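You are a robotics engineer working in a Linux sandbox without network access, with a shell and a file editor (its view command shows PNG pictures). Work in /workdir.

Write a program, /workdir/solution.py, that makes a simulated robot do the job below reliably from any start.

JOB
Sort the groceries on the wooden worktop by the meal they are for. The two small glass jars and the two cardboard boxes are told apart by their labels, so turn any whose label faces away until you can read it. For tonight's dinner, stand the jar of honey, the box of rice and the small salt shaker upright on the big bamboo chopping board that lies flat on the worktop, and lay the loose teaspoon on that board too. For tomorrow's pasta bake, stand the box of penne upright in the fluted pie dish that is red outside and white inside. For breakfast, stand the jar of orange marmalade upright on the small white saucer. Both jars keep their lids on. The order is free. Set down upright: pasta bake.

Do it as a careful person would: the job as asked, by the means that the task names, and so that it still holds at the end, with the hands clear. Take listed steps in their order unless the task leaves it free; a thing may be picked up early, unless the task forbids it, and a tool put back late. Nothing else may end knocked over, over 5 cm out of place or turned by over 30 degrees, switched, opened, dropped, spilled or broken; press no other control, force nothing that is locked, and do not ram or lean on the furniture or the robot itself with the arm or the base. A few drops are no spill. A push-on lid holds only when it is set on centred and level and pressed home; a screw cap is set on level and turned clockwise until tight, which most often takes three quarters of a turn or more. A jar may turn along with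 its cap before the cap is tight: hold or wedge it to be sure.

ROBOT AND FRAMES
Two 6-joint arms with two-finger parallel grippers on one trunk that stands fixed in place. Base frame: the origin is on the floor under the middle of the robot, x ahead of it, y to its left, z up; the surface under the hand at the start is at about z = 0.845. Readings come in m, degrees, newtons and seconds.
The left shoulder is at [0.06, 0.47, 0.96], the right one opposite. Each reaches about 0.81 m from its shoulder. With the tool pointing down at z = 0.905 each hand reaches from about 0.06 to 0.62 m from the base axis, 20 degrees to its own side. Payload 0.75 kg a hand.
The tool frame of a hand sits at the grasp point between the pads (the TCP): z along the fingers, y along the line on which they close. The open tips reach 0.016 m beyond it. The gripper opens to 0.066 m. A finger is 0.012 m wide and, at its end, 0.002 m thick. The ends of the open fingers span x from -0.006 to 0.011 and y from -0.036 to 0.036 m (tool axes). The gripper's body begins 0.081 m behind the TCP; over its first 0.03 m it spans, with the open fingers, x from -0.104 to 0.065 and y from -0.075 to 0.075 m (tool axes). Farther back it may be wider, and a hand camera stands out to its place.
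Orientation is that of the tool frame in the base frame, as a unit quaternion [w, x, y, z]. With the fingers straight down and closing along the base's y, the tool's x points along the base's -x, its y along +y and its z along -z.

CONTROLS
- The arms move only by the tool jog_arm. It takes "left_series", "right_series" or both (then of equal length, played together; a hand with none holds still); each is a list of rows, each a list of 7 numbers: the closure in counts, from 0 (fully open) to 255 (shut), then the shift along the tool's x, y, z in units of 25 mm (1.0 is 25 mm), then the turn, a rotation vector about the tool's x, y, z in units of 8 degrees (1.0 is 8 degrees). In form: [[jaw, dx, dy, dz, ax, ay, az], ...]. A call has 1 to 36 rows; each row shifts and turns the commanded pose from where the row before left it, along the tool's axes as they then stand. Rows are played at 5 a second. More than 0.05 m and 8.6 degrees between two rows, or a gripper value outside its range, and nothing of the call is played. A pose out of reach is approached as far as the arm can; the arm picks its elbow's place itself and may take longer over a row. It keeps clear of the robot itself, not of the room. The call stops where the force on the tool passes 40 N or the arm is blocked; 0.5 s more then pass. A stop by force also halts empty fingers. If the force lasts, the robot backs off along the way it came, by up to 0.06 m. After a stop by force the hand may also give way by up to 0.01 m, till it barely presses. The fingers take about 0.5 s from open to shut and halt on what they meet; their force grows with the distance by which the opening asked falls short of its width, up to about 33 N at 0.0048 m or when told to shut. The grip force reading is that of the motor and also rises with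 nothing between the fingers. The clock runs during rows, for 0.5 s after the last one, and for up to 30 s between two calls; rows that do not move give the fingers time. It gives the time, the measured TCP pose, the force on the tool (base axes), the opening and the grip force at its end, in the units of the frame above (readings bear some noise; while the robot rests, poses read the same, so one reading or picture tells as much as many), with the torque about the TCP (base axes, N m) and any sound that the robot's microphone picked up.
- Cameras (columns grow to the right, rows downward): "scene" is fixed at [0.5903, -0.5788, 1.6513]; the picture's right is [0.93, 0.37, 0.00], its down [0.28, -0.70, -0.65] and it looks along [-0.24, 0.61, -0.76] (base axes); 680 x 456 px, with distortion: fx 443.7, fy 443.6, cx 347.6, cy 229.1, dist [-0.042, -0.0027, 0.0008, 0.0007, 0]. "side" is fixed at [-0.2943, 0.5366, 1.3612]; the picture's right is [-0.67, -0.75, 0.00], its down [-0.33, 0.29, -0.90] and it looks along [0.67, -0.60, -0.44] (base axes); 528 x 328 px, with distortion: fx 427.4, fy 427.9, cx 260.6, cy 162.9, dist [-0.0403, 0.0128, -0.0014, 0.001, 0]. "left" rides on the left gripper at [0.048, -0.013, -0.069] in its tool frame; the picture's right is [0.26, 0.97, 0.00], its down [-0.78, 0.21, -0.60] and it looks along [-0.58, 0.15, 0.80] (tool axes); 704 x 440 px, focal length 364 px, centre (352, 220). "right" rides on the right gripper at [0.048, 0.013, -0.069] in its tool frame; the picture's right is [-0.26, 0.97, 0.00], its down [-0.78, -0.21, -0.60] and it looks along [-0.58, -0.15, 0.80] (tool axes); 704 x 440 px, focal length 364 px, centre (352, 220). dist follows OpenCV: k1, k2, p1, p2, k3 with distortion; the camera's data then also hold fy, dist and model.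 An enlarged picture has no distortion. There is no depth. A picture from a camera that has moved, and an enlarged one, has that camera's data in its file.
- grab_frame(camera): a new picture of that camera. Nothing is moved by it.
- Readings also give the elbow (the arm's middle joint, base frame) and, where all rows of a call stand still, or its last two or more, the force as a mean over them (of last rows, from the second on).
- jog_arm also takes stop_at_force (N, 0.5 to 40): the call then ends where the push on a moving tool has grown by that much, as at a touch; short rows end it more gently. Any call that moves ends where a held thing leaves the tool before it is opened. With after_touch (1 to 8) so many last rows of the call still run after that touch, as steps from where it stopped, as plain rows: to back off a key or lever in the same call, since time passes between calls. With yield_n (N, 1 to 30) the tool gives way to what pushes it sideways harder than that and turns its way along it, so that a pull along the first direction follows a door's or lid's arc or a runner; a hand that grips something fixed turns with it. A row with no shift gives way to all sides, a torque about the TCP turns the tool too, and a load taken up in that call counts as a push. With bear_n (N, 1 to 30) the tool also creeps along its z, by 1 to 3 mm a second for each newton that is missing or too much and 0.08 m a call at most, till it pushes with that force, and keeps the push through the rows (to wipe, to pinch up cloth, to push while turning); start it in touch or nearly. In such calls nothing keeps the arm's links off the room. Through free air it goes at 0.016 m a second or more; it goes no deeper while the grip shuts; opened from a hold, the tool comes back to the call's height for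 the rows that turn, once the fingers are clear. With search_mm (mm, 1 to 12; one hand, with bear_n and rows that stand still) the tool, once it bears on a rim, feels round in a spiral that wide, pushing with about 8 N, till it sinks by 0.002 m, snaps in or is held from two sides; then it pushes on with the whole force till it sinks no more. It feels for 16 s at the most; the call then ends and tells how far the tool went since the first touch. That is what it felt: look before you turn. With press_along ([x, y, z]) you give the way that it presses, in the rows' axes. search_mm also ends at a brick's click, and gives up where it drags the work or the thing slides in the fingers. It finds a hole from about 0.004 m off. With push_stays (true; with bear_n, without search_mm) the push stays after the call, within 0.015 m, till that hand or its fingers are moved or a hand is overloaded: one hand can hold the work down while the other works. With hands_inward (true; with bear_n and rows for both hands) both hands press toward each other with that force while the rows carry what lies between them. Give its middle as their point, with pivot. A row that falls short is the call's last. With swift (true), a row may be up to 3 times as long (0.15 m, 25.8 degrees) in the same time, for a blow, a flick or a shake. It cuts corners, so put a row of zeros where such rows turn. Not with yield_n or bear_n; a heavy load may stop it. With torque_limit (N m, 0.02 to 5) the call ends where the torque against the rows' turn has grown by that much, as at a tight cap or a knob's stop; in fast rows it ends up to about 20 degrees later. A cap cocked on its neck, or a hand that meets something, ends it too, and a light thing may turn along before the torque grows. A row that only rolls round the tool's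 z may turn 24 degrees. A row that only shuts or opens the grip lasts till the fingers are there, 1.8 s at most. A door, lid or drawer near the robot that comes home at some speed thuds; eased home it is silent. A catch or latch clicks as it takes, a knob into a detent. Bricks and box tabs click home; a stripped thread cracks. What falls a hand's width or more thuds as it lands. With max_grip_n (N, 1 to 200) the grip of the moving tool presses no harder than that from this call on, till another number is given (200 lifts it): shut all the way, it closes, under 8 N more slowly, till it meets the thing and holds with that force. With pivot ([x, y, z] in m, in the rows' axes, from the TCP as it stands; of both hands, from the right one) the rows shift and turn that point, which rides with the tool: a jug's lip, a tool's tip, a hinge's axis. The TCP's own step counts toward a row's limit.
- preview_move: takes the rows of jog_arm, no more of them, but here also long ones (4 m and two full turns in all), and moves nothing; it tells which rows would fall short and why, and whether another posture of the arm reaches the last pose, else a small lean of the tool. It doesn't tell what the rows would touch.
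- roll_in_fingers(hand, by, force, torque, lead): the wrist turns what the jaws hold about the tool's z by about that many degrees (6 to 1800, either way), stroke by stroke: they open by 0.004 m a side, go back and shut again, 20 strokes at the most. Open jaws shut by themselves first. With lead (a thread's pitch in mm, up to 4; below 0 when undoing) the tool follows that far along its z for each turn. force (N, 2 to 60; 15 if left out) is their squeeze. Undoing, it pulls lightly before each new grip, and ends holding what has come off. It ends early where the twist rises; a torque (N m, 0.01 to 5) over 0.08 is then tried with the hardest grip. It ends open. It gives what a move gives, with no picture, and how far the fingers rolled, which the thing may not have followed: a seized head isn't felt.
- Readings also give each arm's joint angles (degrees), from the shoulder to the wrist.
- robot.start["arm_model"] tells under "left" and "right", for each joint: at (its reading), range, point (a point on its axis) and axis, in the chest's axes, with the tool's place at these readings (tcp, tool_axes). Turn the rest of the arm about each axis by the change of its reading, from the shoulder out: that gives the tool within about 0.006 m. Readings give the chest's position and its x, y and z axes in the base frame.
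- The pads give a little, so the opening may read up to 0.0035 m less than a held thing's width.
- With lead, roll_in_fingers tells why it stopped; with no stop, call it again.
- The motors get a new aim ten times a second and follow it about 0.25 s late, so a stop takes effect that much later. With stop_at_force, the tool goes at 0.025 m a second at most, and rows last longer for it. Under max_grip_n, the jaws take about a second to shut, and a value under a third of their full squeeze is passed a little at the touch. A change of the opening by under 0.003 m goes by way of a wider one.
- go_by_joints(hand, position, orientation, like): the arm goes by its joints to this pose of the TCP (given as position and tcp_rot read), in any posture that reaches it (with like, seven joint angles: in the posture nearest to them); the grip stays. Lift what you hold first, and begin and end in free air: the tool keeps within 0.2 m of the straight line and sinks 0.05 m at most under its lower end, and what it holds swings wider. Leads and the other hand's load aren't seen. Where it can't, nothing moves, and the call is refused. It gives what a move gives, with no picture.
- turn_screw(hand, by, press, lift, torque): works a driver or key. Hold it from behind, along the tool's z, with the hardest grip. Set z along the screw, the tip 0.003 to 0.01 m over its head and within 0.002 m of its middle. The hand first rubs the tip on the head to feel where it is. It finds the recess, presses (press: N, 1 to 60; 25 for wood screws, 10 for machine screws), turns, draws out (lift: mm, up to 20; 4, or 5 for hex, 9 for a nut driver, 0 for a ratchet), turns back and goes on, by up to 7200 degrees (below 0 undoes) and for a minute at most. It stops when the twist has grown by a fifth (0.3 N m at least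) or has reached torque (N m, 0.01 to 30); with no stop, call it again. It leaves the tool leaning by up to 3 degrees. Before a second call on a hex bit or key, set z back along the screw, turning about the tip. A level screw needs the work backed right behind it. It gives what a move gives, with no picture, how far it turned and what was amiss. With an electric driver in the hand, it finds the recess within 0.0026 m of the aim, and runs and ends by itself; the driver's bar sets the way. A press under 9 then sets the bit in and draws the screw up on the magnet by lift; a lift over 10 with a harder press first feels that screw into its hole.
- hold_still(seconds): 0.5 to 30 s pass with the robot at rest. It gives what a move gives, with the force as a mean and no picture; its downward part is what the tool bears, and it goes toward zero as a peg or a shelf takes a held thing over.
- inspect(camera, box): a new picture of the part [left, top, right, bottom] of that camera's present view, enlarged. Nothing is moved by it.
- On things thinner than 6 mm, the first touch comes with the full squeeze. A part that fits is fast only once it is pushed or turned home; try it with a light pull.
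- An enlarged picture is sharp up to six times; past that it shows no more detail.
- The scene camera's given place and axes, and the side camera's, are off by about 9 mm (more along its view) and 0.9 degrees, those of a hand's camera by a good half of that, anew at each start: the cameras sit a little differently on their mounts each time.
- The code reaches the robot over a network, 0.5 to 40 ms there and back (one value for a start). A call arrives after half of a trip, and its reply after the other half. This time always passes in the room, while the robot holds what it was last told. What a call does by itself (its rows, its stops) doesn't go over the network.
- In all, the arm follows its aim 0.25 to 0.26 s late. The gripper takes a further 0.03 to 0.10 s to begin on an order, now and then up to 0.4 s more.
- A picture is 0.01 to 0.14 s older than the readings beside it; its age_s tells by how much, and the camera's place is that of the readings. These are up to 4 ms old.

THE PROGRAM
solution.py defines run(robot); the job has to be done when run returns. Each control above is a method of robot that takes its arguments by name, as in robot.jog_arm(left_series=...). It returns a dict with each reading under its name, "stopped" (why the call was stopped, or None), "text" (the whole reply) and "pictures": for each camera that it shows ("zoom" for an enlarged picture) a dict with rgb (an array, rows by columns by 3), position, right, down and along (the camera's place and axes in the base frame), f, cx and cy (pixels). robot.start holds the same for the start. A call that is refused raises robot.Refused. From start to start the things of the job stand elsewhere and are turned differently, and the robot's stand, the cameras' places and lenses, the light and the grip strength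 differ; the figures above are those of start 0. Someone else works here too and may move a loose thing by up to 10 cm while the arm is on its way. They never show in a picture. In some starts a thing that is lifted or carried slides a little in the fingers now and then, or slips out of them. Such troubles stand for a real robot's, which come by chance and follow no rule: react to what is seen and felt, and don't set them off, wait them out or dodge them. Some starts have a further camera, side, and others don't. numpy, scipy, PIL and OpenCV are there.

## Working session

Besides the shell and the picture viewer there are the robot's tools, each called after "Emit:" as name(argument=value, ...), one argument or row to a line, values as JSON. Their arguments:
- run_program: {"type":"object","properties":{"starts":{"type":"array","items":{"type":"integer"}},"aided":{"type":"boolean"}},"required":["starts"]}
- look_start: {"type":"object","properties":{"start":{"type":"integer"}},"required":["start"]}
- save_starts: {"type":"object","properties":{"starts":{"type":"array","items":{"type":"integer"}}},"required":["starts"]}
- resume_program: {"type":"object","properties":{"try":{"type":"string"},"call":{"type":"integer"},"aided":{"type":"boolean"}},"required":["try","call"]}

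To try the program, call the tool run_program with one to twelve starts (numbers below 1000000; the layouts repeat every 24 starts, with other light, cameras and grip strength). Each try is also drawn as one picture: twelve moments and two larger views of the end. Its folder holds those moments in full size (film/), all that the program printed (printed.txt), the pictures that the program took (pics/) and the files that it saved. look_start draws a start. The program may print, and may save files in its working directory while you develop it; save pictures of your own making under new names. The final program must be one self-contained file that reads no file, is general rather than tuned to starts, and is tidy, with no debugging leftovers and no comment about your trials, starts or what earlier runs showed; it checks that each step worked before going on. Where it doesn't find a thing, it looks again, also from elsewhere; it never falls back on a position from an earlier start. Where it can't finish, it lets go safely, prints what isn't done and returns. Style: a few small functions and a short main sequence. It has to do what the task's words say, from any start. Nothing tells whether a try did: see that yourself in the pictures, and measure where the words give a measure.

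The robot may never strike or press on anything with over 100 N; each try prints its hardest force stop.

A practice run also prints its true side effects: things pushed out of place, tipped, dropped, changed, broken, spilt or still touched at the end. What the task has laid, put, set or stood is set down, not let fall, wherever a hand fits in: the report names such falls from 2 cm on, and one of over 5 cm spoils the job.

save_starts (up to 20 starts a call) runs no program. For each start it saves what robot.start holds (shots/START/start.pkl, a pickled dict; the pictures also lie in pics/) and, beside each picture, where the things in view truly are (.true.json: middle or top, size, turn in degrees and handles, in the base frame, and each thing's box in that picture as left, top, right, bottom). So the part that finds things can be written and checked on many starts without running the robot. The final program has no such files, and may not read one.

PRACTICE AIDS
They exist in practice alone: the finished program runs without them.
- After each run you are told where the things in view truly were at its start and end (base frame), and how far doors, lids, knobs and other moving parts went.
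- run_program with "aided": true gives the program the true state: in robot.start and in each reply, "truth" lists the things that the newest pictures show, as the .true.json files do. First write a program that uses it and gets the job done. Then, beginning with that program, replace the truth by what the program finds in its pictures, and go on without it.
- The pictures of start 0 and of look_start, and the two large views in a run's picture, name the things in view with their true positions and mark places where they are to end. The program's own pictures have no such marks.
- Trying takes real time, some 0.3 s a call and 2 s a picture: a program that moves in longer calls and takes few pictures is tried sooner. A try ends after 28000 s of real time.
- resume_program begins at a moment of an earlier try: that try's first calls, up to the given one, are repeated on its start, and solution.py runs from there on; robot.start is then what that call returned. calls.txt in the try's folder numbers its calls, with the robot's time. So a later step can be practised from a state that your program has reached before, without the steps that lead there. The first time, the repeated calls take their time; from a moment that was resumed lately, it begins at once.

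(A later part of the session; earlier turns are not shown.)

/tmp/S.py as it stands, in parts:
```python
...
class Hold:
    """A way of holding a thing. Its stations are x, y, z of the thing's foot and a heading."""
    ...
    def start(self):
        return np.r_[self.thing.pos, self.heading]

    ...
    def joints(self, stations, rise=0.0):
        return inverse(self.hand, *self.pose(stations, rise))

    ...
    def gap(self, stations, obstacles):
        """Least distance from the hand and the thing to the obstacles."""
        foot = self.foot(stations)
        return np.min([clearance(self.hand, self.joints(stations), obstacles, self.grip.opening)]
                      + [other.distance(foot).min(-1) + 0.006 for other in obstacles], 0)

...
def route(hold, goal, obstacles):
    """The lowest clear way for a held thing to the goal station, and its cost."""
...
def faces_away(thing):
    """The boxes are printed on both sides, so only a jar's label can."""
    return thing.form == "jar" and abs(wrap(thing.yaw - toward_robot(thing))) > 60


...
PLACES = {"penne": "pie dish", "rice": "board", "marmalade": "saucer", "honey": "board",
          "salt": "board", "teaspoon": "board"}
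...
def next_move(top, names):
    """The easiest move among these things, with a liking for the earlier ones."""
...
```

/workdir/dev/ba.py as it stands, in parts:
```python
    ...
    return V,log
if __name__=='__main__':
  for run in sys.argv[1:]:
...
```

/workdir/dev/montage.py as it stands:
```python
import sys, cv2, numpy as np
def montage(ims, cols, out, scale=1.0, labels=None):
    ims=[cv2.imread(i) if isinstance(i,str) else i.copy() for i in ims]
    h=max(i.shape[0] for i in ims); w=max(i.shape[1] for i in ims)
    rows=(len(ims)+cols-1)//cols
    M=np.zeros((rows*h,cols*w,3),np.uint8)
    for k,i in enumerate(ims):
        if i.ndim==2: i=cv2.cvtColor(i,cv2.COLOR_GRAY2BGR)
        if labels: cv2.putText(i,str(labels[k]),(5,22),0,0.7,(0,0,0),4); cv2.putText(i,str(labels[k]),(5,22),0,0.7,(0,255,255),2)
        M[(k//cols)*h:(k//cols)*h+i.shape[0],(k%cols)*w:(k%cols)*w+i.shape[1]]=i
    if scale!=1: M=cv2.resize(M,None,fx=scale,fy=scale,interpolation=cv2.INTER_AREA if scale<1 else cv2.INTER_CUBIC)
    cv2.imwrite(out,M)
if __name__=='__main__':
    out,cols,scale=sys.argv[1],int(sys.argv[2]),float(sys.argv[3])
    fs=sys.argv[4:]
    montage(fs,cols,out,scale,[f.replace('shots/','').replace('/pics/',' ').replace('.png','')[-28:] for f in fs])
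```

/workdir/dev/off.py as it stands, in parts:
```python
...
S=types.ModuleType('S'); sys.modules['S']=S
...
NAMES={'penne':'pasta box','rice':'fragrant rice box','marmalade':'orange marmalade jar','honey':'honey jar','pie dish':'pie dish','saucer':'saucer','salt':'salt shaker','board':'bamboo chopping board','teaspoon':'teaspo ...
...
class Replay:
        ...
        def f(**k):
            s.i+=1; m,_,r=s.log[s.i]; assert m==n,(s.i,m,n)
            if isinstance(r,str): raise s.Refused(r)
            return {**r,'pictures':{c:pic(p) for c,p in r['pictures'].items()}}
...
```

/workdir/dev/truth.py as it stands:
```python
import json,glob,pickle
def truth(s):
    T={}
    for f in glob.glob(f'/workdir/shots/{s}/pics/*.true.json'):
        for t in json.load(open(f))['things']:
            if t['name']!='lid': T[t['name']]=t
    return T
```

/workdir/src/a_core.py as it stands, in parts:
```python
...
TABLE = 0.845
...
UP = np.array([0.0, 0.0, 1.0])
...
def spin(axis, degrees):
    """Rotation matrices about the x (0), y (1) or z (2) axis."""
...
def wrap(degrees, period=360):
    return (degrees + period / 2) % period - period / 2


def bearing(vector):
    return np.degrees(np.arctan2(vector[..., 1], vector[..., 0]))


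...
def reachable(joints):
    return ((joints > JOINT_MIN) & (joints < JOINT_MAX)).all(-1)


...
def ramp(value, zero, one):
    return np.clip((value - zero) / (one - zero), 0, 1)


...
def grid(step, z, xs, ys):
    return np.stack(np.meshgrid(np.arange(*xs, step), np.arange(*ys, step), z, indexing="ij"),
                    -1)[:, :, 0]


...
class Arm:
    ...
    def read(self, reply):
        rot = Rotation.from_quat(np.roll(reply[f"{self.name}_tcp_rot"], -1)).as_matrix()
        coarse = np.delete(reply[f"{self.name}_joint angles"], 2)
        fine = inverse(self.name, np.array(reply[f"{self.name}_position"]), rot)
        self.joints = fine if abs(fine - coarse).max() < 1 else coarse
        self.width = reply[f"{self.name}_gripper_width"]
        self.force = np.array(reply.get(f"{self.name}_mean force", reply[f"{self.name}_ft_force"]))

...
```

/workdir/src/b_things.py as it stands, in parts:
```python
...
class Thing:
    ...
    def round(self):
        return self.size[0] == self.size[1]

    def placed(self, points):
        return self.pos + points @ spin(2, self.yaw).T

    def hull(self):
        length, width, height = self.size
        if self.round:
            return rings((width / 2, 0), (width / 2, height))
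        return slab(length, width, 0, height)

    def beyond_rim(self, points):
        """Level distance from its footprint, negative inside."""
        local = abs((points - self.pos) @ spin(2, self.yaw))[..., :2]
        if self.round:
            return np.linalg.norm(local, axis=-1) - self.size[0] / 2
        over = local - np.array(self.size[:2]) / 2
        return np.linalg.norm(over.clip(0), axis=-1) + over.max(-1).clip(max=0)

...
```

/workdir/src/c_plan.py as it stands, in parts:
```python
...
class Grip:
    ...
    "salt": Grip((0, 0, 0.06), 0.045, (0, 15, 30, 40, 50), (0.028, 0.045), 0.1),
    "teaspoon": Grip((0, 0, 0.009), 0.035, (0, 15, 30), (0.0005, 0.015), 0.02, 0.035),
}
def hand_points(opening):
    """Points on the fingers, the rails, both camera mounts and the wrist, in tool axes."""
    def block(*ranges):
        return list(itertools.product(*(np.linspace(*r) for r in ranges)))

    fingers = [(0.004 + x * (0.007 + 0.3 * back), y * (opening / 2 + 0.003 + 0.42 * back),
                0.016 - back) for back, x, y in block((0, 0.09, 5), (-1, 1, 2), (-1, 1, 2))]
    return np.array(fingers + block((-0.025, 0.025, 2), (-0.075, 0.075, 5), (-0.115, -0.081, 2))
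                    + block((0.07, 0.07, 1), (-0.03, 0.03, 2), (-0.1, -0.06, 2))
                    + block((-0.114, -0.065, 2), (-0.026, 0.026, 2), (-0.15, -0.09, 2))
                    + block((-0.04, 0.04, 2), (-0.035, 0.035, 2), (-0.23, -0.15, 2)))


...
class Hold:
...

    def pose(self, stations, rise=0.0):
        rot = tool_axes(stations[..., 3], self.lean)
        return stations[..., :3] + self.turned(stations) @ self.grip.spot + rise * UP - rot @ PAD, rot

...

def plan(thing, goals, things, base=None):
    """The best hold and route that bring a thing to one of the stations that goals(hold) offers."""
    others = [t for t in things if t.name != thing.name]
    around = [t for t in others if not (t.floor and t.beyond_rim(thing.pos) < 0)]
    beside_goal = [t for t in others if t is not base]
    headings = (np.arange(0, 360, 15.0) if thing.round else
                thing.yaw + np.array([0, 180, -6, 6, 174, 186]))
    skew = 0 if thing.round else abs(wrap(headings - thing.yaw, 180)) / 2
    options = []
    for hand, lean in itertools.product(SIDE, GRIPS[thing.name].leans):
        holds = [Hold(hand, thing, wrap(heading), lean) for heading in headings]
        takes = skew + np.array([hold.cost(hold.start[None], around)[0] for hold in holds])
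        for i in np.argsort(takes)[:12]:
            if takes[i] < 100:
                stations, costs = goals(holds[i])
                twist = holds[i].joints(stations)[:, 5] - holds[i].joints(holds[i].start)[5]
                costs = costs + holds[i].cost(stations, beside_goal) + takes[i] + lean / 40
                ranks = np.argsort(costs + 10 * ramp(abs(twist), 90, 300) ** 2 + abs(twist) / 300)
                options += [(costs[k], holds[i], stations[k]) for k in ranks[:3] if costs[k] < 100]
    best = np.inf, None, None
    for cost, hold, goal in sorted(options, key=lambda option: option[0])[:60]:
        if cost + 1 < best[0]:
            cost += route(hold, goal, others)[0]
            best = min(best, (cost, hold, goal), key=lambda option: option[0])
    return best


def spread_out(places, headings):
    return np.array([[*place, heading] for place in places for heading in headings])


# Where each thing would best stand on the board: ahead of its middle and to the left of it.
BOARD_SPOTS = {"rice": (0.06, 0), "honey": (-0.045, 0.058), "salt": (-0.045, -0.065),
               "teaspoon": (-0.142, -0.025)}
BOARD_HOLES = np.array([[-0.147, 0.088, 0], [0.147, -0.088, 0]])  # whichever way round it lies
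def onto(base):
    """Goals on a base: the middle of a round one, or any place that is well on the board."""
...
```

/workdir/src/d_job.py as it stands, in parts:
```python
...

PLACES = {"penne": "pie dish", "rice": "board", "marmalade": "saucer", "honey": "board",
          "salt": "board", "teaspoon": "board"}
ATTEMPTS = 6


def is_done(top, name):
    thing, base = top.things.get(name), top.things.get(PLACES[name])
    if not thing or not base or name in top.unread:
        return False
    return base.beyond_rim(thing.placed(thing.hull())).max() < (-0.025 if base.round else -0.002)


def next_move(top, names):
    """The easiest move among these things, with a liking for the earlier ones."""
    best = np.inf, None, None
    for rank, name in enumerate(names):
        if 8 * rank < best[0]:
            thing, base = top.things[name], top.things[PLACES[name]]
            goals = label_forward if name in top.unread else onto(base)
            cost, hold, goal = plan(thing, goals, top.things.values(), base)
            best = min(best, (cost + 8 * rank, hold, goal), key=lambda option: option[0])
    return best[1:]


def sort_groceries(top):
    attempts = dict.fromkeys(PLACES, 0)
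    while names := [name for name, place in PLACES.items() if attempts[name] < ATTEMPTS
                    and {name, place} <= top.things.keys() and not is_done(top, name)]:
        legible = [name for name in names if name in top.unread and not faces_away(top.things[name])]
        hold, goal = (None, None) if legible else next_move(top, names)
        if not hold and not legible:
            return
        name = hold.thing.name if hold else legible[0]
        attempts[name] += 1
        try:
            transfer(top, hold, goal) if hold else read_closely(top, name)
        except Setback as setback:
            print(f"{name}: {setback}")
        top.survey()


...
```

```bash
cd /workdir && python3 - <<'E'
p='/workdir/src/c_plan.py'; s=open(p).read()
s=s.replace("block((-0.025, 0.025, 2), (-0.075","block((-0.02, 0.02, 2), (-0.075")
s=s.replace("block((0.07, 0.07, 1), (-0.03, 0.03, 2), (-0.1, -0.06, 2))","block((0.065, 0.065, 1), (-0.03, 0.03, 2), (-0.11, -0.075, 2))")
s=s.replace("0.035, (0, 15, 30), (0.0005","0.035, (0, 15, 30, 40), (0.0005")
open(p,'w').write(s)
E
cat > dev/t9.py <<'E'
"""offline run of the planner over whole layouts; seeds >= 24 perturb the layout"""
from off import *
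if os.environ.get('SP'): S.BOARD_SPOTS.update(eval(os.environ['SP']))
def layout(s):
    T=truth(s%24); W={k.name:S.replace(k,pos=np.r_[T[NAMES[k.name]]['centre'][:2],.845],yaw=T[NAMES[k.name]]['yaw']+90*(k.name=='board')-90*(k.form=='jar')) for k in S.KINDS}
    rng=np.random.default_rng(s)
    for n in (rng.choice(list(S.PLACES),2,replace=False) if s>=24 else []):
        for _ in range(100):
            t=S.replace(W[n],pos=W[n].pos+S.spin(2,rng.uniform(0,360))[:,0]*rng.uniform(.04,.1),yaw=rng.uniform(-180,180))
            H=t.placed(t.hull() if t.round else S.grid(.005,0,(-t.size[0]/2,t.size[0]/2+.004),(-t.size[1]/2,t.size[1]/2+.004)).reshape(-1,3))
            if H[:,0].min()>W['board'].pos[0]-.39 and all(o.beyond_rim(H).min()>.015 for o in W.values() if o.name!=n): W[n]=t; break
    return W
def play(s):
    W=layout(s); top=types.SimpleNamespace(things=W,unread={n for n in W if S.faces_away(W[n])}); o=[]; t0=time.time(); names=list(S.PLACES); costs={}
    def pl(t,*a,f=S.plan): r=f(t,*a); costs[t.name]=r[0]; return r
    keep,S.plan=S.plan,pl
    while names:
        h,st=S.next_move(top,names)
        if h is None: o.append('NONE %s'%names); break
        n=h.thing.name; b=W[S.PLACES[n]]
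        if n in top.unread: top.unread.discard(n); o.append('T%s %.0f'%(n[0],costs[n]))
        else: names.remove(n); o.append('%s %.0f %s%d'%(n[0],costs[n],h.hand[0],h.lean)+(' >%d (%d,%d)'%(st[3],*(st[:2]-b.pos[:2])*1e2) if b.name=='board' else ''))
        W[n]=S.replace(W[n],pos=st[:3],yaw=W[n].yaw+st[3]-h.heading)
    S.plan=keep
    return '%d %s %s %.0fs'%(s,W['board'].pos[:2],' | '.join(o),time.time()-t0)
if __name__=='__main__':
    import multiprocessing as mp
    for r in mp.Pool(2).imap(play,map(int,sys.argv[1:])): print(r,flush=True)
E
cd dev; OMP_NUM_THREADS=1 OPENBLAS_NUM_THREADS=1 python3 t9.py $(seq 0 23)
```

```text
0 [0.59 0.22] p 5 r58 | r 4 l50 >-45 (5,0) | Tm 1 | m 2 r0 | h 2 l30 >0 (-4,5) | s 2 l30 >0 (-4,-6) | t 7 l0 >-90 (-14,-2) 20s
1 [0.59 0.22] p 5 r66 | r 3 l50 >0 (5,0) | m 2 r15 | Th 1 | h 2 l15 >-45 (-4,5) | s 6 l15 >-15 (-6,-6) | t 12 l15 >-90 (-14,-2) 19s
2 [0.59 0.22] p 5 r50 | r 4 l50 >0 (5,0) | m 2 r15 | Th 1 | h 2 l15 >-45 (-4,5) | s 5 l30 >15 (-4,-6) | t 6 l0 >-90 (-14,-2) 14s
3 [0.59 0.22] p 5 r66 | r 3 l50 >0 (5,0) | Tm 1 | m 2 r15 | h 4 l15 >-45 (-4,5) | s 2 l30 >0 (-4,-6) | t 6 l0 >-90 (-14,-2) 17s
4 [0.59 0.17] p 4 r50 | r 3 l50 >-15 (5,0) | Tm 1 | m 2 r0 | Th 3 | h 3 l30 >15 (-4,5) | s 6 l30 >0 (-4,-6) | t 6 l0 >-90 (-14,-2) 16s
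5 [0.59 0.17] p 6 r50 | r 3 l50 >-45 (5,0) | m 2 r0 | Th 3 | h 3 l30 >0 (-4,5) | s 3 l30 >0 (-4,-6) | t 7 l0 >-90 (-14,-2) 18s
6 [0.69 0.17] p 8 r66 | r 9 l58 >-15 (1,2) | Tm 2 | m 2 r15 | h 7 l30 >0 (-8,5) | s 15 l40 >-45 (-14,-6) | NONE ['teaspoon'] 10s
7 [0.59 0.17] p 5 r66 | r 4 l50 >-45 (5,0) | Tm 1 | m 2 r0 | Th 1 | h 2 l30 >0 (-4,5) | s 2 l30 >0 (-4,-6) | t 6 l0 >-90 (-14,-2) 16s
8 [0.64 0.22] p 6 r66 | r 4 l58 >-30 (5,0) | Tm 2 | m 2 r0 | h 3 l30 >0 (-4,5) | s 2 l40 >0 (-4,-6) | t 6 l0 >-90 (-14,-2) 15s
9 [0.59 0.12] p 4 r40 | r 4 l58 >-45 (5,0) | m 2 r0 | Th 4 | h 3 l30 >0 (-4,5) | s 8 r50 >60 (-4,-6) | t 6 l0 >-90 (-14,-2) 13s
10 [0.59 0.12] p 5 r66 | r 4 l58 >-15 (5,0) | Tm 1 | m 2 r0 | h 4 l30 >0 (-4,5) | s 8 r50 >60 (-4,-6) | t 7 l0 >-90 (-14,-2) 12s
11 [0.59 0.07] p 4 r40 | r 9 l50 >-15 (3,2) | Tm 1 | m 2 r0 | h 6 l30 >0 (-6,5) | s 4 r40 >30 (-4,-6) | t 11 l0 >-90 (-14,-2) 14s
12 [0.59 0.17] p 5 r50 | r 3 l50 >-15 (5,0) | Tm 1 | m 2 r0 | h 4 l30 >0 (-4,5) | s 3 l30 >0 (-4,-6) | t 6 l0 >-90 (-14,-2) 13s
13 [0.59 0.22] p 5 r50 | r 3 l50 >-45 (5,0) | m 2 r0 | h 2 l30 >0 (-4,5) | s 3 l15 >0 (-4,-6) | t 6 l0 >-90 (-14,-2) 19s
14 [0.59 0.17] p 5 r58 | r 6 l50 >-15 (5,0) | m 2 r0 | Th 3 | h 3 l30 >0 (-4,5) | s 4 l30 >0 (-4,-6) | t 6 l0 >-90 (-14,-2) 19s
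15 [0.64 0.17] p 5 r58 | r 5 l58 >-30 (5,0) | Tm 2 | m 2 r0 | h 4 l30 >-60 (-4,5) | s 3 l40 >0 (-4,-6) | t 6 l0 >-90 (-14,-2) 15s
16 [0.59 0.17] p 4 r50 | r 3 l50 >-45 (5,0) | m 2 r0 | h 2 l30 >0 (-4,5) | s 2 l30 >0 (-4,-6) | t 6 l0 >-90 (-14,-2) 16s
17 [0.64 0.22] p 6 r66 | r 4 l58 >-30 (5,0) | m 2 r15 | h 2 l30 >0 (-4,5) | s 9 l15 >-15 (-8,-6) | t 12 l15 >-90 (-14,-2) 15s
18 [0.59 0.22] p 5 r66 | r 3 l50 >0 (5,0) | Tm 2 | m 2 r15 | Th 2 | h 2 l15 >-45 (-4,5) | s 5 l15 >-15 (-6,-6) | t 12 l15 >-90 (-14,-2) 20s
19 [0.59 0.17] p 5 r50 | r 3 l50 >-15 (5,0) | Tm 1 | m 2 r0 | h 2 l30 >0 (-4,5) | s 2 l30 >0 (-4,-6) | t 6 l0 >-90 (-14,-2) 19s
20 [0.59 0.17] p 5 r40 | r 3 l50 >-15 (5,0) | Tm 1 | m 2 r0 | h 4 l30 >0 (-4,5) | s 4 l40 >0 (-4,-6) | t 6 l0 >-90 (-14,-2) 15s
21 [0.59 0.12] p 5 r50 | r 8 l58 >-45 (5,0) | m 2 r0 | h 4 l30 >-15 (-4,5) | s 3 l40 >0 (-4,-6) | t 7 l0 >-90 (-14,-2) 20s
22 [0.59 0.17] p 5 r66 | r 3 l50 >-15 (5,0) | Tm 1 | m 2 r0 | Th 5 | h 5 l30 >0 (-4,5) | s 3 l30 >0 (-4,-6) | t 6 l0 >-90 (-14,-2) 20s
23 [0.64 0.17] p 6 r66 | r 5 l58 >-30 (5,0) | Tm 1 | m 2 r0 | Th 5 | h 3 l30 >0 (-4,5) | s 7 l40 >0 (-4,-6) | t 6 l0 >-90 (-14,-2) 14s
```

```bash
cd /workdir && python3 - <<'E'
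p='/workdir/src/c_plan.py'; s=open(p).read()
s=s.replace('''    def pose(self, stations, rise=0.0):''','''    def put(self, station):
        """The thing as it stands when left at a station."""
        return replace(self.thing, pos=station[:3].copy(),
                       yaw=self.thing.yaw + station[3] - self.heading)

    def pose(self, stations, rise=0.0):''')
s+='''

PLACES = {"penne": "pie dish", "rice": "board", "marmalade": "saucer", "salt": "board",
          "honey": "board", "teaspoon": "board"}


def next_move(things, names, unread):
    """The easiest move, with a liking for the earlier names; the last few must leave room."""
    best = np.inf, None, None
    for rank, name in enumerate(names):
        if 8 * rank < best[0]:
            base, rest = things[PLACES[name]], names[:rank] + names[rank + 1:]
            goals = label_forward if name in unread else onto(base)
            cost, hold, goal = plan(things[name], goals, things.values(), base)
            if hold and name not in unread and 0 < len(rest) < 3:
                cost += min(next_move(things | {name: hold.put(goal)}, rest, ())[0], 100 * len(rest))
            best = min(best, (cost + 8 * rank, hold, goal), key=lambda option: option[0])
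    return best
'''
open(p,'w').write(s)
p='/workdir/src/d_job.py'; s=open(p).read()
a=s.index('def next_move'); b=s.index('def sort_groceries'); s=s[:a]+s[b:]
a=s.index('PLACES = {'); b=s.index('ATTEMPTS'); s=s[:a]+s[b:]
open(p,'w').write(s)
p='/workdir/dev/t9.py'; s=open(p).read()
s=s.replace("h,st=S.next_move(top,names)","_,h,st=S.next_move(W,names,top.unread)").replace("costs[t.name]=r[0]","costs[id(r[2])]=r[0]; hold.append(r)").replace("costs={}","costs={}; hold=[]").replace("costs[n]","costs[id(st)]")
open(p,'w').write(s)
E
cd dev; OMP_NUM_THREADS=1 OPENBLAS_NUM_THREADS=1 python3 t9.py $(seq 0 23)
```

```text
0 [0.59 0.22] p 5 r58 | r 4 l50 >-45 (5,0) | Tm 1 | m 2 r0 | s 2 l30 >15 (-4,-6) | h 2 l30 >0 (-4,5) | t 7 l0 >-90 (-14,-2) 74s
1 [0.59 0.22] p 5 r66 | r 3 l50 >0 (5,0) | m 2 r15 | Th 1 | s 6 l15 >-15 (-6,-6) | h 2 l15 >-45 (-4,5) | t 12 l15 >-90 (-14,-2) 130s
2 [0.59 0.22] p 5 r50 | r 4 l50 >0 (5,0) | m 2 r15 | Th 1 | h 2 l15 >-45 (-4,5) | s 5 l30 >15 (-4,-6) | t 6 l0 >-90 (-14,-2) 108s
3 [0.59 0.22] p 5 r66 | r 3 l50 >0 (5,0) | Tm 1 | m 2 r15 | h 4 l15 >-45 (-4,5) | s 2 l30 >0 (-4,-6) | t 6 l0 >-90 (-14,-2) 115s
4 [0.59 0.17] p 4 r50 | r 3 l50 >-15 (5,0) | Tm 1 | m 2 r0 | Th 3 | s 6 l40 >-45 (-6,-6) | h 3 l30 >15 (-4,5) | t 12 l15 >-90 (-14,-2) 92s
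5 [0.59 0.17] p 6 r50 | r 3 l50 >-45 (5,0) | m 2 r0 | Th 3 | s 3 l30 >-15 (-4,-6) | h 3 l30 >0 (-4,5) | t 7 l0 >-90 (-14,-2) 83s
6 [0.69 0.17] p 8 r66 | r 9 l58 >-15 (1,2) | Tm 2 | m 2 r15 | s 15 l50 >-45 (-8,-6) | h 7 l30 >0 (-8,5) | NONE ['teaspoon'] 21s
7 [0.59 0.17] p 5 r66 | r 4 l50 >-45 (5,0) | Tm 1 | m 2 r0 | Th 1 | s 6 l40 >15 (-4,-6) | h 2 l30 >0 (-4,5) | t 6 l0 >-90 (-14,-2) 100s
8 [0.64 0.22] p 6 r66 | r 4 l58 >-30 (5,0) | Tm 2 | m 2 r0 | h 3 l30 >0 (-4,5) | s 2 l40 >0 (-4,-6) | t 6 l0 >-90 (-14,-2) 94s
9 [0.59 0.12] p 4 r40 | r 4 l58 >-45 (5,0) | m 2 r0 | Th 4 | s 8 r50 >60 (-4,-6) | h 3 l30 >0 (-4,5) | t 6 l0 >-90 (-14,-2) 89s
10 [0.59 0.12] p 5 r66 | r 4 l58 >-15 (5,0) | Tm 1 | m 2 r0 | s 8 r50 >60 (-4,-6) | h 4 l30 >0 (-4,5) | t 7 l0 >-90 (-14,-2) 72s
11 [0.59 0.07] p 4 r40 | r 9 l50 >-15 (3,2) | Tm 1 | m 2 r0 | s 6 r40 >30 (-4,-6) | h 6 l30 >0 (-6,5) | t 11 l0 >-90 (-14,-2) 86s
12 [0.59 0.17] p 5 r50 | r 3 l50 >-15 (5,0) | Tm 1 | m 2 r0 | s 3 l40 >15 (-4,-6) | h 4 l30 >0 (-4,5) | t 6 l0 >-90 (-14,-2) 62s
Still running in the background as job /tmp/bash_jobs.1000/440a012c7464 (pid 3519).
```

```bash
kill -- -$(cat /tmp/bash_jobs.1000/440a012c7464/pid); cd /workdir/dev; cat > /tmp/b.py <<'E'
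import sys; sys.path.insert(0,'/workdir/dev')
from t9 import *
W=layout(6); b=W['board']
def go(n,put=True):
    c,h,st=S.plan(W[n],S.onto(W[S.PLACES[n]]),list(W.values()),W[S.PLACES[n]])
    print(n,c,h and (h.hand,h.lean,h.heading,st[3],st[:2]-b.pos[:2]))
    if put and h: W[n]=h.put(st)
for n in ('penne','rice','marmalade','honey'): go(n)
go('teaspoon',0); go('salt',0)
for lean in (0,15,30,40):
    for hd in (90,-90):
        h=S.Hold('left',W['teaspoon'],hd,lean); oth=[t for t in W.values() if t.name!='teaspoon']
        print(lean,hd,'take',h.cost(h.start[None],oth))
    st,c=S.onto(b)(h); c=h.cost(st,[t for t in oth if t is not b]); ok=c<15
    print(lean,len(st),ok.sum(),[( *((s[:2]-b.pos[:2])*100).round().astype(int).tolist(),int(s[3]),round(float(k))) for s,k in zip(st[ok],c[ok])][:60])
go('teaspoon'); go('salt')
E
python3 /tmp/b.py
```

```text
penne 7.830674157962328 ('right', 66, np.float64(90.0), np.float64(45.0), array([ 0.001, -0.292]))
rice 8.770838220616577 ('left', 58, np.float64(62.0), np.float64(-15.0), array([0.02, 0.02]))
marmalade 2.4362244897959155 ('right', 15, np.float64(90.0), np.float64(90.0), array([-0.29, -0.22]))
honey 6.934780946264998 ('left', 30, np.float64(0.0), np.float64(0.0), array([-0.085,  0.058]))
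teaspoon inf None
salt 15.316947983498256 ('left', 40, np.float64(-60.0), np.float64(-45.0), array([-0.145, -0.065]))
0 90 take [0.452]
0 -90 take [0.]
0 1 0 []
15 90 take [6.4]
15 -90 take [0.]
15 49 0 []
30 90 take [1.798e+308]
30 -90 take [3.308]
30 117 5 [(-8, -6, -15, 7), (-8, -6, 0, 5), (-8, -4, 0, 9), (-8, -4, 15, 7), (-6, -6, -15, 10)]
40 90 take [1.798e+308]
40 -90 take [1.798e+308]
40 136 9 [(-8, -6, -15, 7), (-8, -6, 0, 7), (-8, -6, 15, 9), (-8, -4, 0, 7), (-8, -4, 15, 8), (-6, -8, 0, 10), (-6, -6, 0, 8), (-6, -4, 15, 10), (-4, -6, 0, 10)]
teaspoon inf None
salt 15.316947983498256 ('left', 40, np.float64(-60.0), np.float64(-45.0), array([-0.145, -0.065]))
```

```bash
cd /workdir/dev; cat > /tmp/b.py <<'E'
import sys; sys.path.insert(0,'/workdir/dev')
from t9 import *
W=layout(6); b=W['board']
def go(n,put=True):
    c,h,st=S.plan(W[n],S.onto(W[S.PLACES[n]]),list(W.values()),W[S.PLACES[n]])
    if put and h: W[n]=h.put(st)
for n in ('penne','rice','marmalade','honey'): go(n)
h=S.Hold('left',W['teaspoon'],-90,30); oth=[t for t in W.values() if t.name!='teaspoon']
g=np.r_[b.pos[:2]+[-.082,-.065],.863,0]
st=np.linspace(h.start+[0,0,.04,0],g+[0,0,.02,0],12); print(h.joints(st)); print({o.name:h.gap(st,[o]).round(3) for o in oth}); print(S.route(h,g,oth)[0])
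E
python3 /tmp/b.py
```

```text
[[  37.798   13.78   109.655   35.502   42.87   104.247]
 [  37.532   15.036  107.78    33.183   39.634  113.08 ]
 [  37.498   16.544  105.485   29.553   36.715  123.247]
 [  37.646   18.344  102.692   24.408   34.366  134.916]
 [  37.925   20.476   99.317   17.761   32.891  148.032]
 [  38.28    22.982   95.261   10.025   32.598  162.139]
 [  38.662   25.914   90.407    2.024   33.715  176.37 ]
 [  39.025   29.338   84.602   -5.312   36.328 -170.257]
 [  39.329   33.356   77.623  -11.351   40.407 -158.435]
 [  39.546   38.143   69.097  -15.901   45.921 -148.443]
 [  39.652   44.062   58.275  -19.074   53.013 -140.322]
 [  39.633   52.156   43.034  -21.075   62.494 -134.257]]
{'penne': array([ 0.055,  0.055,  0.055,  0.054,  0.054,  0.054, -1.   ,  0.054,  0.053,  0.053,  0.053,  0.053]), 'rice': array([ 0.055,  0.055,  0.055,  0.054,  0.054,  0.054, -1.   ,  0.054,  0.053,  0.053,  0.053,  0.053]), 'marmalade': array([ 0.055,  0.055,  0.055,  0.054,  0.054,  0.054, -1.   ,  0.054,  0.053,  0.053,  0.053,  0.053]), 'honey': array([ 0.055,  0.055,  0.055,  0.054,  0.054,  0.054, -1.   ,  0.048,  0.039,  0.032,  0.027,  0.025]), 'pie dish': array([ 0.055,  0.055,  0.055,  0.054,  0.054,  0.054, -1.   ,  0.054,  0.053,  0.053,  0.053,  0.053]), 'saucer': array([ 0.049,  0.045,  0.042,  0.048,  0.054,  0.054, -1.   ,  0.054,  0.053,  0.053,  0.053,  0.053]), 'salt': array([ 0.055,  0.055,  0.055,  0.054,  0.054,  0.043, -1.   ,  0.054,  0.053,  0.052,  0.034,  0.03 ]), 'board': array([ 0.055,  0.055,  0.055,  0.051,  0.029,  0.027, -1.   ,  0.019,  0.019,  0.019,  0.019,  0.019])}
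inf
```

```bash
cd /workdir && python3 - <<'E'
p='/workdir/src/c_plan.py'; s=open(p).read()
s=s[:s.index('PLACES = {')]+'''PLACES = {"penne": "pie dish", "rice": "board", "marmalade": "saucer", "honey": "board",
          "teaspoon": "board", "salt": "board"}


def next_move(things, names, unread):
    """The easiest move among these things, with a liking for the earlier ones."""
    best = np.inf, None, None
    for rank, name in enumerate(names):
        if 12 * rank < best[0]:
            base = things[PLACES[name]]
            goals = label_forward if name in unread else onto(base)
            cost, hold, goal = plan(things[name], goals, things.values(), base)
            best = min(best, (cost + 12 * rank, hold, goal), key=lambda option: option[0])
    return best
'''
s=s.replace("0.035, (0, 15, 30, 40), (0.0005","0.035, (-30, -15, 0, 15, 30), (0.0005").replace("takes[i] + lean / 40","takes[i] + abs(lean - 5) / 40")
s=s.replace('''"salt": (-0.045, -0.065),
               "teaspoon": (-0.142, -0.025)}''','''"salt": (-0.13, 0.01),
               "teaspoon": (-0.08, -0.065)}''')
open(p,'w').write(s)
E
cd dev; OMP_NUM_THREADS=1 OPENBLAS_NUM_THREADS=1 timeout 550 python3 t9.py $(seq 0 47)
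```

```text
0 [0.59 0.22] p 5 r58 | r 4 l50 >-45 (5,0) | Tm 1 | m 2 r0 | h 2 l30 >0 (-4,5) | t 5 l-15 >-165 (-8,-6) | s 2 l0 >15 (-13,1) 24s
1 [0.59 0.22] p 5 r66 | r 3 l50 >0 (5,0) | m 2 r15 | Th 2 | h 2 l15 >-45 (-4,5) | t 4 l15 >0 (-8,-6) | s 4 l15 >0 (-13,1) 22s
2 [0.59 0.22] p 4 r50 | r 4 l50 >0 (5,0) | m 2 r15 | Th 1 | h 2 l15 >-45 (-4,5) | t 5 l-30 >-180 (-8,-6) | s 4 l30 >60 (-13,1) 20s
3 [0.59 0.22] p 5 r66 | r 3 l50 >0 (5,0) | Tm 1 | m 2 r15 | h 4 l15 >-45 (-4,5) | t 6 l-30 >-180 (-8,-6) | s 2 l0 >15 (-13,1) 27s
4 [0.59 0.17] p 4 r50 | r 3 l50 >-15 (5,0) | Tm 2 | m 2 r0 | Th 3 | h 3 l30 >15 (-4,5) | t 5 l15 >0 (-8,-6) | s 6 l30 >60 (-13,1) 21s
5 [0.59 0.17] p 6 r50 | r 3 l50 >-45 (5,0) | m 2 r0 | Th 3 | h 3 l30 >0 (-4,5) | t 10 l-30 >-180 (-8,-6) | s 2 l0 >45 (-13,1) 23s
6 [0.69 0.17] p 8 r66 | r 9 l58 >-15 (1,2) | Tm 2 | m 2 r15 | h 7 l30 >0 (-8,5) | t 12 l-30 >-180 (-8,-6) | NONE ['salt'] 12s
7 [0.59 0.17] p 5 r66 | r 4 l50 >-45 (5,0) | Tm 1 | m 2 r0 | Th 1 | h 2 l30 >0 (-4,5) | t 3 l15 >0 (-8,-6) | s 2 l0 >15 (-13,1) 21s
8 [0.64 0.22] p 6 r66 | r 4 l58 >-30 (5,0) | Tm 2 | m 2 r0 | h 3 l30 >0 (-4,5) | t 4 l-30 >-180 (-8,-6) | s 2 l0 >15 (-13,1) 20s
9 [0.59 0.12] p 4 r40 | r 3 l58 >-45 (5,0) | m 2 r0 | Th 4 | h 3 l30 >0 (-4,5) | t 5 l-30 >-180 (-8,-6) | s 8 l40 >-45 (-13,1) 20s
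10 [0.59 0.12] p 5 r66 | r 3 l58 >-15 (5,0) | Tm 2 | m 2 r0 | h 4 l30 >0 (-4,5) | t 7 l-30 >165 (-8,-6) | s 8 l40 >-45 (-13,1) 20s
11 [0.59 0.07] p 4 r40 | r 9 l50 >-15 (3,2) | Tm 2 | m 2 r0 | h 6 l30 >0 (-6,5) | t 13 l-30 >165 (-8,-6) | s 3 l30 >15 (-13,0) 27s
12 [0.59 0.17] p 4 r50 | r 3 l50 >-15 (5,0) | Tm 1 | m 2 r0 | h 4 l30 >0 (-4,5) | t 5 l15 >0 (-8,-6) | s 3 l30 >-15 (-13,1) 21s
13 [0.59 0.22] p 4 r50 | r 3 l50 >-45 (5,0) | m 2 r15 | h 2 l30 >0 (-4,5) | t 4 l15 >0 (-8,-6) | s 2 l15 >0 (-13,1) 26s
14 [0.59 0.17] p 5 r58 | r 6 l50 >-15 (5,0) | m 2 r0 | Th 3 | h 3 l30 >0 (-4,5) | t 6 l-15 >-180 (-8,-6) | s 3 l0 >15 (-13,1) 25s
15 [0.64 0.17] p 5 r58 | r 5 l58 >-30 (5,0) | Tm 2 | m 2 r0 | h 4 l30 >-60 (-4,5) | t 6 l-30 >-180 (-8,-6) | s 2 l15 >0 (-13,1) 20s
16 [0.59 0.17] p 4 r50 | r 3 l50 >-45 (5,0) | m 2 r0 | h 2 l30 >0 (-4,5) | t 4 l15 >0 (-8,-6) | s 3 l30 >-15 (-13,1) 21s
17 [0.64 0.22] p 6 r66 | r 4 l58 >-30 (5,0) | m 2 r15 | h 2 l30 >0 (-4,5) | t 5 l15 >0 (-8,-6) | s 4 l15 >0 (-13,1) 17s
18 [0.59 0.22] p 5 r66 | r 3 l50 >0 (5,0) | Tm 2 | m 2 r15 | Th 2 | h 2 l15 >-45 (-4,5) | t 4 l15 >0 (-8,-6) | s 3 l15 >0 (-13,1) 24s
19 [0.59 0.17] p 5 r50 | r 3 l50 >-15 (5,0) | Tm 1 | m 2 r0 | h 2 l30 >0 (-4,5) | t 10 l15 >0 (-8,-6) | s 2 l0 >45 (-13,1) 27s
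20 [0.59 0.17] p 5 r40 | r 3 l50 >-15 (5,0) | Tm 1 | m 2 r0 | h 4 l30 >0 (-4,5) | t 5 l-15 >-180 (-8,-6) | s 4 l30 >45 (-13,1) 20s
21 [0.59 0.12] p 4 r50 | r 8 l58 >-45 (5,0) | m 2 r0 | h 4 l30 >-15 (-4,5) | t 7 l-30 >165 (-8,-6) | s 2 l15 >0 (-13,1) 26s
22 [0.59 0.17] p 5 r66 | r 3 l50 >-15 (5,0) | Tm 1 | m 2 r0 | Th 5 | h 5 l30 >0 (-4,5) | t 5 l15 >0 (-8,-6) | s 3 l30 >-15 (-13,1) 29s
23 [0.64 0.17] p 6 r66 | r 4 l58 >-30 (5,0) | Tm 1 | m 2 r0 | Th 5 | h 3 l30 >0 (-4,5) | t 7 l-30 >165 (-8,-6) | s 6 l15 >0 (-13,1) 23s
24 [0.59 0.22] p 5 r58 | r 3 l50 >0 (5,0) | Tm 1 | m 2 r0 | h 2 l15 >-45 (-4,5) | t 9 l-30 >-180 (-8,-6) | s 2 l0 >15 (-13,1) 27s
25 [0.59 0.22] p 5 r66 | r 3 l50 >0 (5,0) | m 2 r15 | Th 2 | h 2 l15 >-45 (-4,5) | t 4 l15 >0 (-8,-6) | s 4 l15 >0 (-13,1) 23s
26 [0.59 0.22] p 4 r50 | r 3 l50 >0 (5,0) | Tm 1 | m 2 r15 | Th 1 | h 2 l15 >-45 (-4,5) | t 4 l15 >0 (-8,-6) | s 4 l30 >60 (-13,1) 22s
27 [0.59 0.22] p 6 r58 | r 3 l50 >0 (5,0) | Tm 1 | m 2 r15 | h 4 l15 >-45 (-4,5) | t 5 l0 >15 (-8,-6) | s 2 l0 >15 (-13,1) 26s
28 [0.59 0.17] p 5 r50 | r 3 l50 >-15 (5,0) | Tm 2 | m 2 r0 | Th 2 | h 2 l30 >0 (-4,5) | t 5 l15 >0 (-8,-6) | s 11 l30 >60 (-13,1) 22s
29 [0.59 0.17] p 7 r50 | r 3 l50 >-45 (5,0) | m 2 r0 | Th 3 | h 3 l30 >0 (-4,5) | t 12 l-30 >-180 (-8,-6) | s 2 l0 >45 (-13,1) 26s
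30 [0.69 0.17] p 6 r66 | r 8 l58 >-15 (1,2) | Tm 2 | m 2 r15 | h 7 l30 >0 (-8,5) | t 12 l-30 >-180 (-8,-6) | NONE ['salt'] 14s
31 [0.59 0.17] p 5 r50 | r 4 l50 >-45 (5,0) | Tm 1 | m 2 r0 | Th 1 | h 2 l30 >0 (-4,5) | t 4 l15 >0 (-8,-6) | s 2 l0 >15 (-13,1) 25s
32 [0.64 0.22] p 14 r58 | r 5 l58 >-30 (5,0) | Tm 2 | m 2 r0 | h 3 l30 >0 (-4,5) | t 4 l15 >0 (-8,-6) | s 2 l0 >15 (-13,1) 26s
33 [0.59 0.12] p 5 r40 | r 3 l58 >-45 (5,0) | Tm 2 | m 2 r0 | Th 4 | h 3 l30 >0 (-4,5) | t 5 l-30 >-180 (-8,-6) | s 8 l40 >-45 (-13,1) 20s
34 [0.59 0.12] p 5 r66 | r 3 l58 >-15 (5,0) | Tm 2 | m 2 r0 | h 4 l30 >0 (-4,5) | t 5 l-30 >-180 (-8,-6) | s 10 r50 >75 (-13,1) 18s
35 [0.59 0.07] p 4 r40 | r 9 l50 >-15 (3,2) | m 2 r0 | h 6 l30 >0 (-6,5) | t 13 l-30 >165 (-8,-6) | s 3 l30 >15 (-13,0) 26s
36 [0.59 0.17] p 4 r50 | r 3 l50 >-45 (5,0) | Tm 1 | m 2 r0 | h 4 l30 >0 (-4,5) | t 4 l15 >0 (-8,-6) | s 4 l40 >0 (-13,1) 19s
37 [0.59 0.22] p 7 r50 | r 3 l50 >-45 (5,0) | m 2 r15 | h 2 l30 >0 (-4,5) | t 4 l15 >0 (-8,-6) | s 2 l15 >0 (-13,1) 25s
38 [0.59 0.17] p 5 r58 | r 3 l50 >-15 (5,0) | m 2 r0 | Th 3 | h 3 l30 >0 (-4,5) | t 6 l-15 >-180 (-8,-6) | s 3 l0 >15 (-13,1) 26s
39 [0.64 0.17] p 5 r58 | r 5 l58 >-30 (5,0) | Tm 2 | m 2 r0 | Th 4 | h 3 l30 >0 (-4,5) | t 9 l-30 >-180 (-8,-6) | s 2 l15 >0 (-13,1) 21s
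40 [0.59 0.17] p 5 r40 | r 3 l50 >-45 (5,0) | Tm 2 | m 2 r0 | h 2 l30 >0 (-4,5) | t 7 l15 >0 (-8,-6) | s 3 l30 >-15 (-13,1) 20s
41 [0.64 0.22] p 6 r66 | r 4 l58 >-30 (5,0) | m 2 r15 | Th 5 | h 3 l30 >0 (-4,5) | t 4 l-30 >-180 (-8,-6) | s 4 l30 >-15 (-13,1) 19s
42 [0.59 0.22] p 7 r58 | r 3 l50 >0 (5,0) | Tm 2 | m 2 r15 | Th 2 | h 2 l15 >-45 (-4,5) | t 4 l15 >0 (-8,-6) | s 3 l15 >0 (-13,1) 22s
43 [0.59 0.17] p 5 r50 | r 4 l50 >-15 (5,0) | Tm 2 | m 2 r0 | Th 3 | h 3 l30 >0 (-4,5) | t 10 l15 >0 (-8,-6) | s 2 l0 >45 (-13,1) 26s
44 [0.59 0.17] p 5 r50 | r 3 l50 >-15 (5,0) | Tm 1 | m 2 r0 | h 4 l30 >0 (-4,5) | t 5 l-15 >-180 (-8,-6) | s 4 l30 >45 (-13,1) 18s
45 [0.59 0.12] p 4 r50 | r 8 l58 >-45 (5,0) | m 2 r0 | h 4 l30 >15 (-4,5) | t 7 l-30 >165 (-8,-6) | s 2 l15 >0 (-13,1) 23s
46 [0.59 0.17] p 5 r66 | r 3 l50 >-15 (5,0) | m 2 r0 | Th 5 | h 5 l30 >0 (-4,5) | t 3 l15 >0 (-8,-6) | s 4 l15 >60 (-13,1) 27s
47 [0.64 0.17] p 13 r66 | r 4 l58 >-30 (5,0) | Tm 1 | m 2 r0 | Th 5 | h 3 l30 >0 (-4,5) | t 7 l-30 >165 (-8,-6) | s 6 l15 >0 (-13,1) 23s
```

```bash
cd /workdir && python3 - <<'E'
p='/workdir/src/c_plan.py'; s=open(p).read()
a=s.index('def spread_out'); s=s[:a]+'''HEADINGS = np.arange(-180, 180, 15)
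# Where each thing would best be on the board: ahead of its middle, to the left, and how urgently.
BOARD_SPOTS = {"rice": (0.06, 0, 100), "honey": (-0.045, 0.058, 100),
               "teaspoon": (-0.122, -0.045, 20), "salt": (-0.085, -0.065, 10)}
BOARD_HOLES = np.array([[-0.147, 0.088, 0], [0.147, -0.088, 0]])  # whichever way round it lies


def spread_out(places, headings=HEADINGS):
    return np.array([[*place, heading] for place in places for heading in headings])


def into_middle(hold, base):
    """Goal stations in the middle of a round base, and their costs."""
    return spread_out([base.pos + base.floor * UP]), 0


def onto_board(hold, board):
    """Goals that are well on the board and clear of its hole."""
    *spot, urgency = BOARD_SPOTS[hold.thing.name]
    lengthwise, liked = replace(board, yaw=wrap(board.yaw, 180)), np.r_[spot, board.floor]
    shifts = grid(0.02, 0, (-0.16, 0.101), (-0.14, 0.141)).reshape(-1, 3)
    stations = spread_out(lengthwise.placed(liked + shifts))
    foot = hold.foot(stations)
    margin = -board.beyond_rim(foot).max(-1)
    hole = np.linalg.norm((foot[:, :, None] - board.placed(BOARD_HOLES))[..., :2], axis=-1)
    keep = (margin > 0.014) & (hole.min((1, 2)) > 0.03) & reachable(hold.joints(stations))
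    astray = np.linalg.norm(stations[:, :3] - lengthwise.placed(liked), axis=1)
    return stations[keep], (urgency * astray + 2 * ramp(margin, 0.025, 0.014))[keep]


def halfway(hold, base):
    """Goals on the bare worktop, from where the thing can be taken in another way."""
    stations = spread_out(grid(0.03, TABLE, (0.28, 0.44), (-0.21, 0.22)).reshape(-1, 3))
    stations = stations[np.linalg.norm(stations[:, :3] - hold.thing.pos, axis=1) > 0.05]
    return stations, 30 * np.linalg.norm(stations[:, :2] - [0.34, base.pos[1] / 2], axis=1)


def toward_robot(thing):
    return bearing([-0.2, 0, 0] - thing.pos)


def label_forward(hold, _):
    """Goals that leave a jar where it is, with its label toward the robot."""
    askew = np.arange(-30, 31, 15)
    headings = wrap(hold.heading + toward_robot(hold.thing) - hold.thing.yaw + askew)
    return spread_out([hold.thing.pos], headings), abs(askew) / 30


PLACES = {"penne": "pie dish", "rice": "board", "marmalade": "saucer", "honey": "board",
          "teaspoon": "board", "salt": "board"}


def next_move(things, names, unread):
    """The easiest move, with a liking for the earlier names; a move halfway is the last resort."""
    best = np.inf, None, None
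    for rank, name in enumerate(names + names):
        base = things[PLACES[name]]
        goals = label_forward if name in unread else into_middle if base.round else onto_board
        if 12 * rank < best[0]:
            cost, hold, goal = plan(things[name], goals if rank < len(names) else halfway, base,
                                    things.values())
            best = min(best, (cost + 12 * rank, hold, goal), key=lambda option: option[0])
    return best[1:]
'''
s=s.replace('''def plan(thing, goals, things, base=None):
    """The best hold and route that bring a thing to one of the stations that goals(hold) offers."""''','''def plan(thing, goals, base, things):
    """Cost, hold and station of the best move of a thing to one of the goals."""''')
s=s.replace('''[t for t in others if t is not base]''','''[t for t in (around if goals is label_forward else others)
                   if t is not base or goals is halfway]''').replace("goals(holds[i])","goals(holds[i], base)")
s=s.replace("abs(lean - 5) / 40","abs(lean) / 40")
open(p,'w').write(s)
p='/workdir/dev/t9.py'; s=open(p).read()
s=s.replace("_,h,st=S.next_move","h,st=S.next_move").replace("        if n in top.unread:","        if len(o)>12: break\n        if st[2]<.846 and np.linalg.norm(st[:3]-h.thing.pos)>.01: o.append('HALF %s %.0f %s'%(n[0],costs[id(st)],st[:2]))\n        elif n in top.unread:")
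open(p,'w').write(s)
E
cd dev; OMP_NUM_THREADS=1 OPENBLAS_NUM_THREADS=1 timeout 550 python3 t9.py $(seq 0 23) 30 54 78 35 59
```

```text
0 [0.59 0.22] p 5 r58 | r 4 l50 >-45 (5,0) | Tm 1 | m 2 r0 | h 2 l30 >0 (-4,5) | t 5 l-15 >-90 (-12,-2) | s 3 l15 >-15 (-6,-6) 25s
1 [0.59 0.22] p 5 r66 | r 3 l50 >0 (5,0) | m 2 r15 | Th 1 | h 2 l15 >-45 (-4,5) | t 4 l0 >-90 (-14,-2) | s 4 l15 >-15 (-6,-6) 23s
2 [0.59 0.22] p 5 r50 | r 4 l50 >0 (5,0) | m 2 r15 | Th 1 | h 2 l15 >-45 (-4,5) | t 4 l0 >-90 (-14,-2) | s 5 l15 >-60 (-8,-6) 19s
3 [0.59 0.22] p 5 r66 | r 3 l50 >0 (5,0) | Tm 1 | m 2 r15 | h 4 l15 >-45 (-4,5) | t 4 l0 >-90 (-14,-2) | s 3 l15 >-15 (-6,-6) 23s
4 [0.59 0.17] p 4 r50 | r 3 l50 >-15 (5,0) | Tm 1 | m 2 r0 | Th 3 | h 3 l30 >15 (-4,5) | t 4 l0 >-90 (-14,-2) | s 6 l30 >-15 (-6,-6) 17s
5 [0.59 0.17] p 6 r50 | r 3 l50 >-45 (5,0) | m 2 r0 | Th 3 | h 3 l30 >0 (-4,5) | t 10 l-30 >-165 (-8,-4) | s 3 l0 >45 (-12,1) 20s
6 [0.69 0.17] p 8 r66 | r 9 l58 >-15 (1,2) | Tm 2 | m 2 r15 | h 7 l30 >0 (-8,5) | t 12 l-30 >-180 (-8,-6) | s 14 l40 >-45 (-14,-2) 14s
7 [0.59 0.17] p 5 r66 | r 4 l50 >-45 (5,0) | Tm 1 | m 2 r0 | Th 1 | h 2 l30 >0 (-4,5) | t 4 l0 >90 (-14,-2) | s 3 l30 >0 (-6,-6) 22s
8 [0.64 0.22] p 6 r66 | r 4 l58 >-30 (5,0) | Tm 2 | m 2 r0 | h 3 l30 >0 (-4,5) | t 4 l0 >-90 (-14,-2) | s 3 l30 >0 (-6,-6) 19s
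9 [0.59 0.12] p 4 r40 | r 4 l58 >-45 (5,0) | m 2 r0 | Th 4 | h 3 l30 >0 (-4,5) | t 4 l0 >-90 (-14,-2) | s 6 r40 >60 (-8,-6) 15s
10 [0.59 0.12] p 5 r66 | r 4 l58 >-15 (5,0) | Tm 1 | m 2 r0 | h 4 l30 >0 (-4,5) | t 4 l0 >90 (-14,-2) | s 5 r40 >60 (-8,-6) 14s
11 [0.59 0.07] p 4 r40 | r 9 l50 >-15 (3,2) | Tm 1 | m 2 r0 | h 6 l30 >0 (-6,5) | t 13 l-30 >-180 (-8,-4) | s 5 l30 >15 (-12,1) 23s
12 [0.59 0.17] p 5 r50 | r 3 l50 >-15 (5,0) | Tm 1 | m 2 r0 | h 4 l30 >0 (-4,5) | t 4 l0 >90 (-14,-2) | s 3 l30 >-15 (-6,-6) 15s
13 [0.59 0.22] p 5 r50 | r 3 l50 >-45 (5,0) | m 2 r0 | h 2 l30 >0 (-4,5) | t 4 l0 >90 (-14,-2) | s 3 l15 >-75 (-8,-6) 23s
14 [0.59 0.17] p 5 r58 | r 6 l50 >-15 (5,0) | m 2 r0 | Th 3 | h 3 l30 >0 (-4,5) | t 4 l0 >-90 (-14,-2) | s 4 l30 >-15 (-6,-6) 23s
15 [0.64 0.17] p 5 r58 | r 5 l58 >-30 (5,0) | Tm 2 | m 2 r0 | h 4 l30 >-60 (-4,5) | t 4 l0 >-90 (-14,-2) | s 3 l30 >-15 (-8,-6) 18s
16 [0.59 0.17] p 4 r50 | r 3 l50 >-45 (5,0) | m 2 r0 | h 2 l30 >0 (-4,5) | t 4 l0 >90 (-14,-2) | s 3 l30 >-15 (-6,-6) 20s
17 [0.64 0.22] p 6 r66 | r 4 l58 >-30 (5,0) | m 2 r15 | h 2 l30 >0 (-4,5) | t 4 l0 >-90 (-14,-2) | s 6 l15 >-15 (-8,-6) 16s
18 [0.59 0.22] p 5 r66 | r 3 l50 >0 (5,0) | Tm 2 | m 2 r15 | Th 2 | h 2 l15 >-45 (-4,5) | t 4 l0 >-90 (-14,-2) | s 3 l15 >-15 (-6,-6) 23s
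19 [0.59 0.17] p 5 r50 | r 3 l50 >-15 (5,0) | Tm 1 | m 2 r0 | h 2 l30 >0 (-4,5) | t 9 l0 >90 (-14,-2) | s 3 l30 >-15 (-6,-6) 25s
20 [0.59 0.17] p 5 r40 | r 3 l50 >-15 (5,0) | Tm 1 | m 2 r0 | h 4 l30 >0 (-4,5) | t 4 l0 >-90 (-14,-2) | s 4 l40 >-15 (-6,-6) 19s
21 [0.59 0.12] p 5 r50 | r 8 l58 >-45 (5,0) | m 2 r0 | h 4 l30 >-15 (-4,5) | t 6 l0 >90 (-14,-2) | s 3 l40 >-15 (-6,-6) 23s
22 [0.59 0.17] p 5 r66 | r 3 l50 >-15 (5,0) | Tm 1 | m 2 r0 | Th 5 | h 5 l30 >0 (-4,5) | t 4 l0 >90 (-14,-2) | s 3 l30 >-15 (-6,-6) 24s
23 [0.64 0.17] p 6 r66 | r 5 l58 >-30 (5,0) | Tm 1 | m 2 r0 | Th 5 | h 3 l30 >0 (-4,5) | t 5 l0 >-90 (-14,-2) | s 7 l30 >-15 (-8,-6) 19s
30 [0.69 0.17] p 6 r66 | r 9 l58 >-15 (1,2) | Tm 2 | m 2 r15 | h 7 l30 >0 (-8,5) | t 12 l-30 >-180 (-8,-6) | s 14 l40 >-45 (-14,-2) 16s
54 [0.69 0.17] p 8 r66 | r 9 l58 >-15 (1,2) | Tm 2 | m 2 r15 | h 7 l30 >0 (-8,5) | t 12 l-30 >-180 (-8,-6) | s 8 l40 >30 (-14,0) 13s
78 [0.69 0.17] p 8 r66 | r 9 l58 >-15 (1,2) | Tm 1 | m 2 r15 | h 7 l30 >0 (-8,5) | t 12 l-30 >-180 (-8,-6) | s 14 l40 >-45 (-14,-2) 16s
35 [0.59 0.07] p 4 r40 | r 9 l50 >-15 (3,2) | m 2 r0 | h 6 l30 >0 (-6,5) | t 13 l-30 >-180 (-8,-4) | s 5 l30 >15 (-12,1) 23s
59 [0.59 0.07] p 4 r40 | r 9 l50 >-15 (3,2) | Tm 1 | m 2 r0 | h 5 l30 >0 (-6,5) | t 11 r-30 >-90 (-14,-2) | s 3 r40 >30 (-6,-6) 17s
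```

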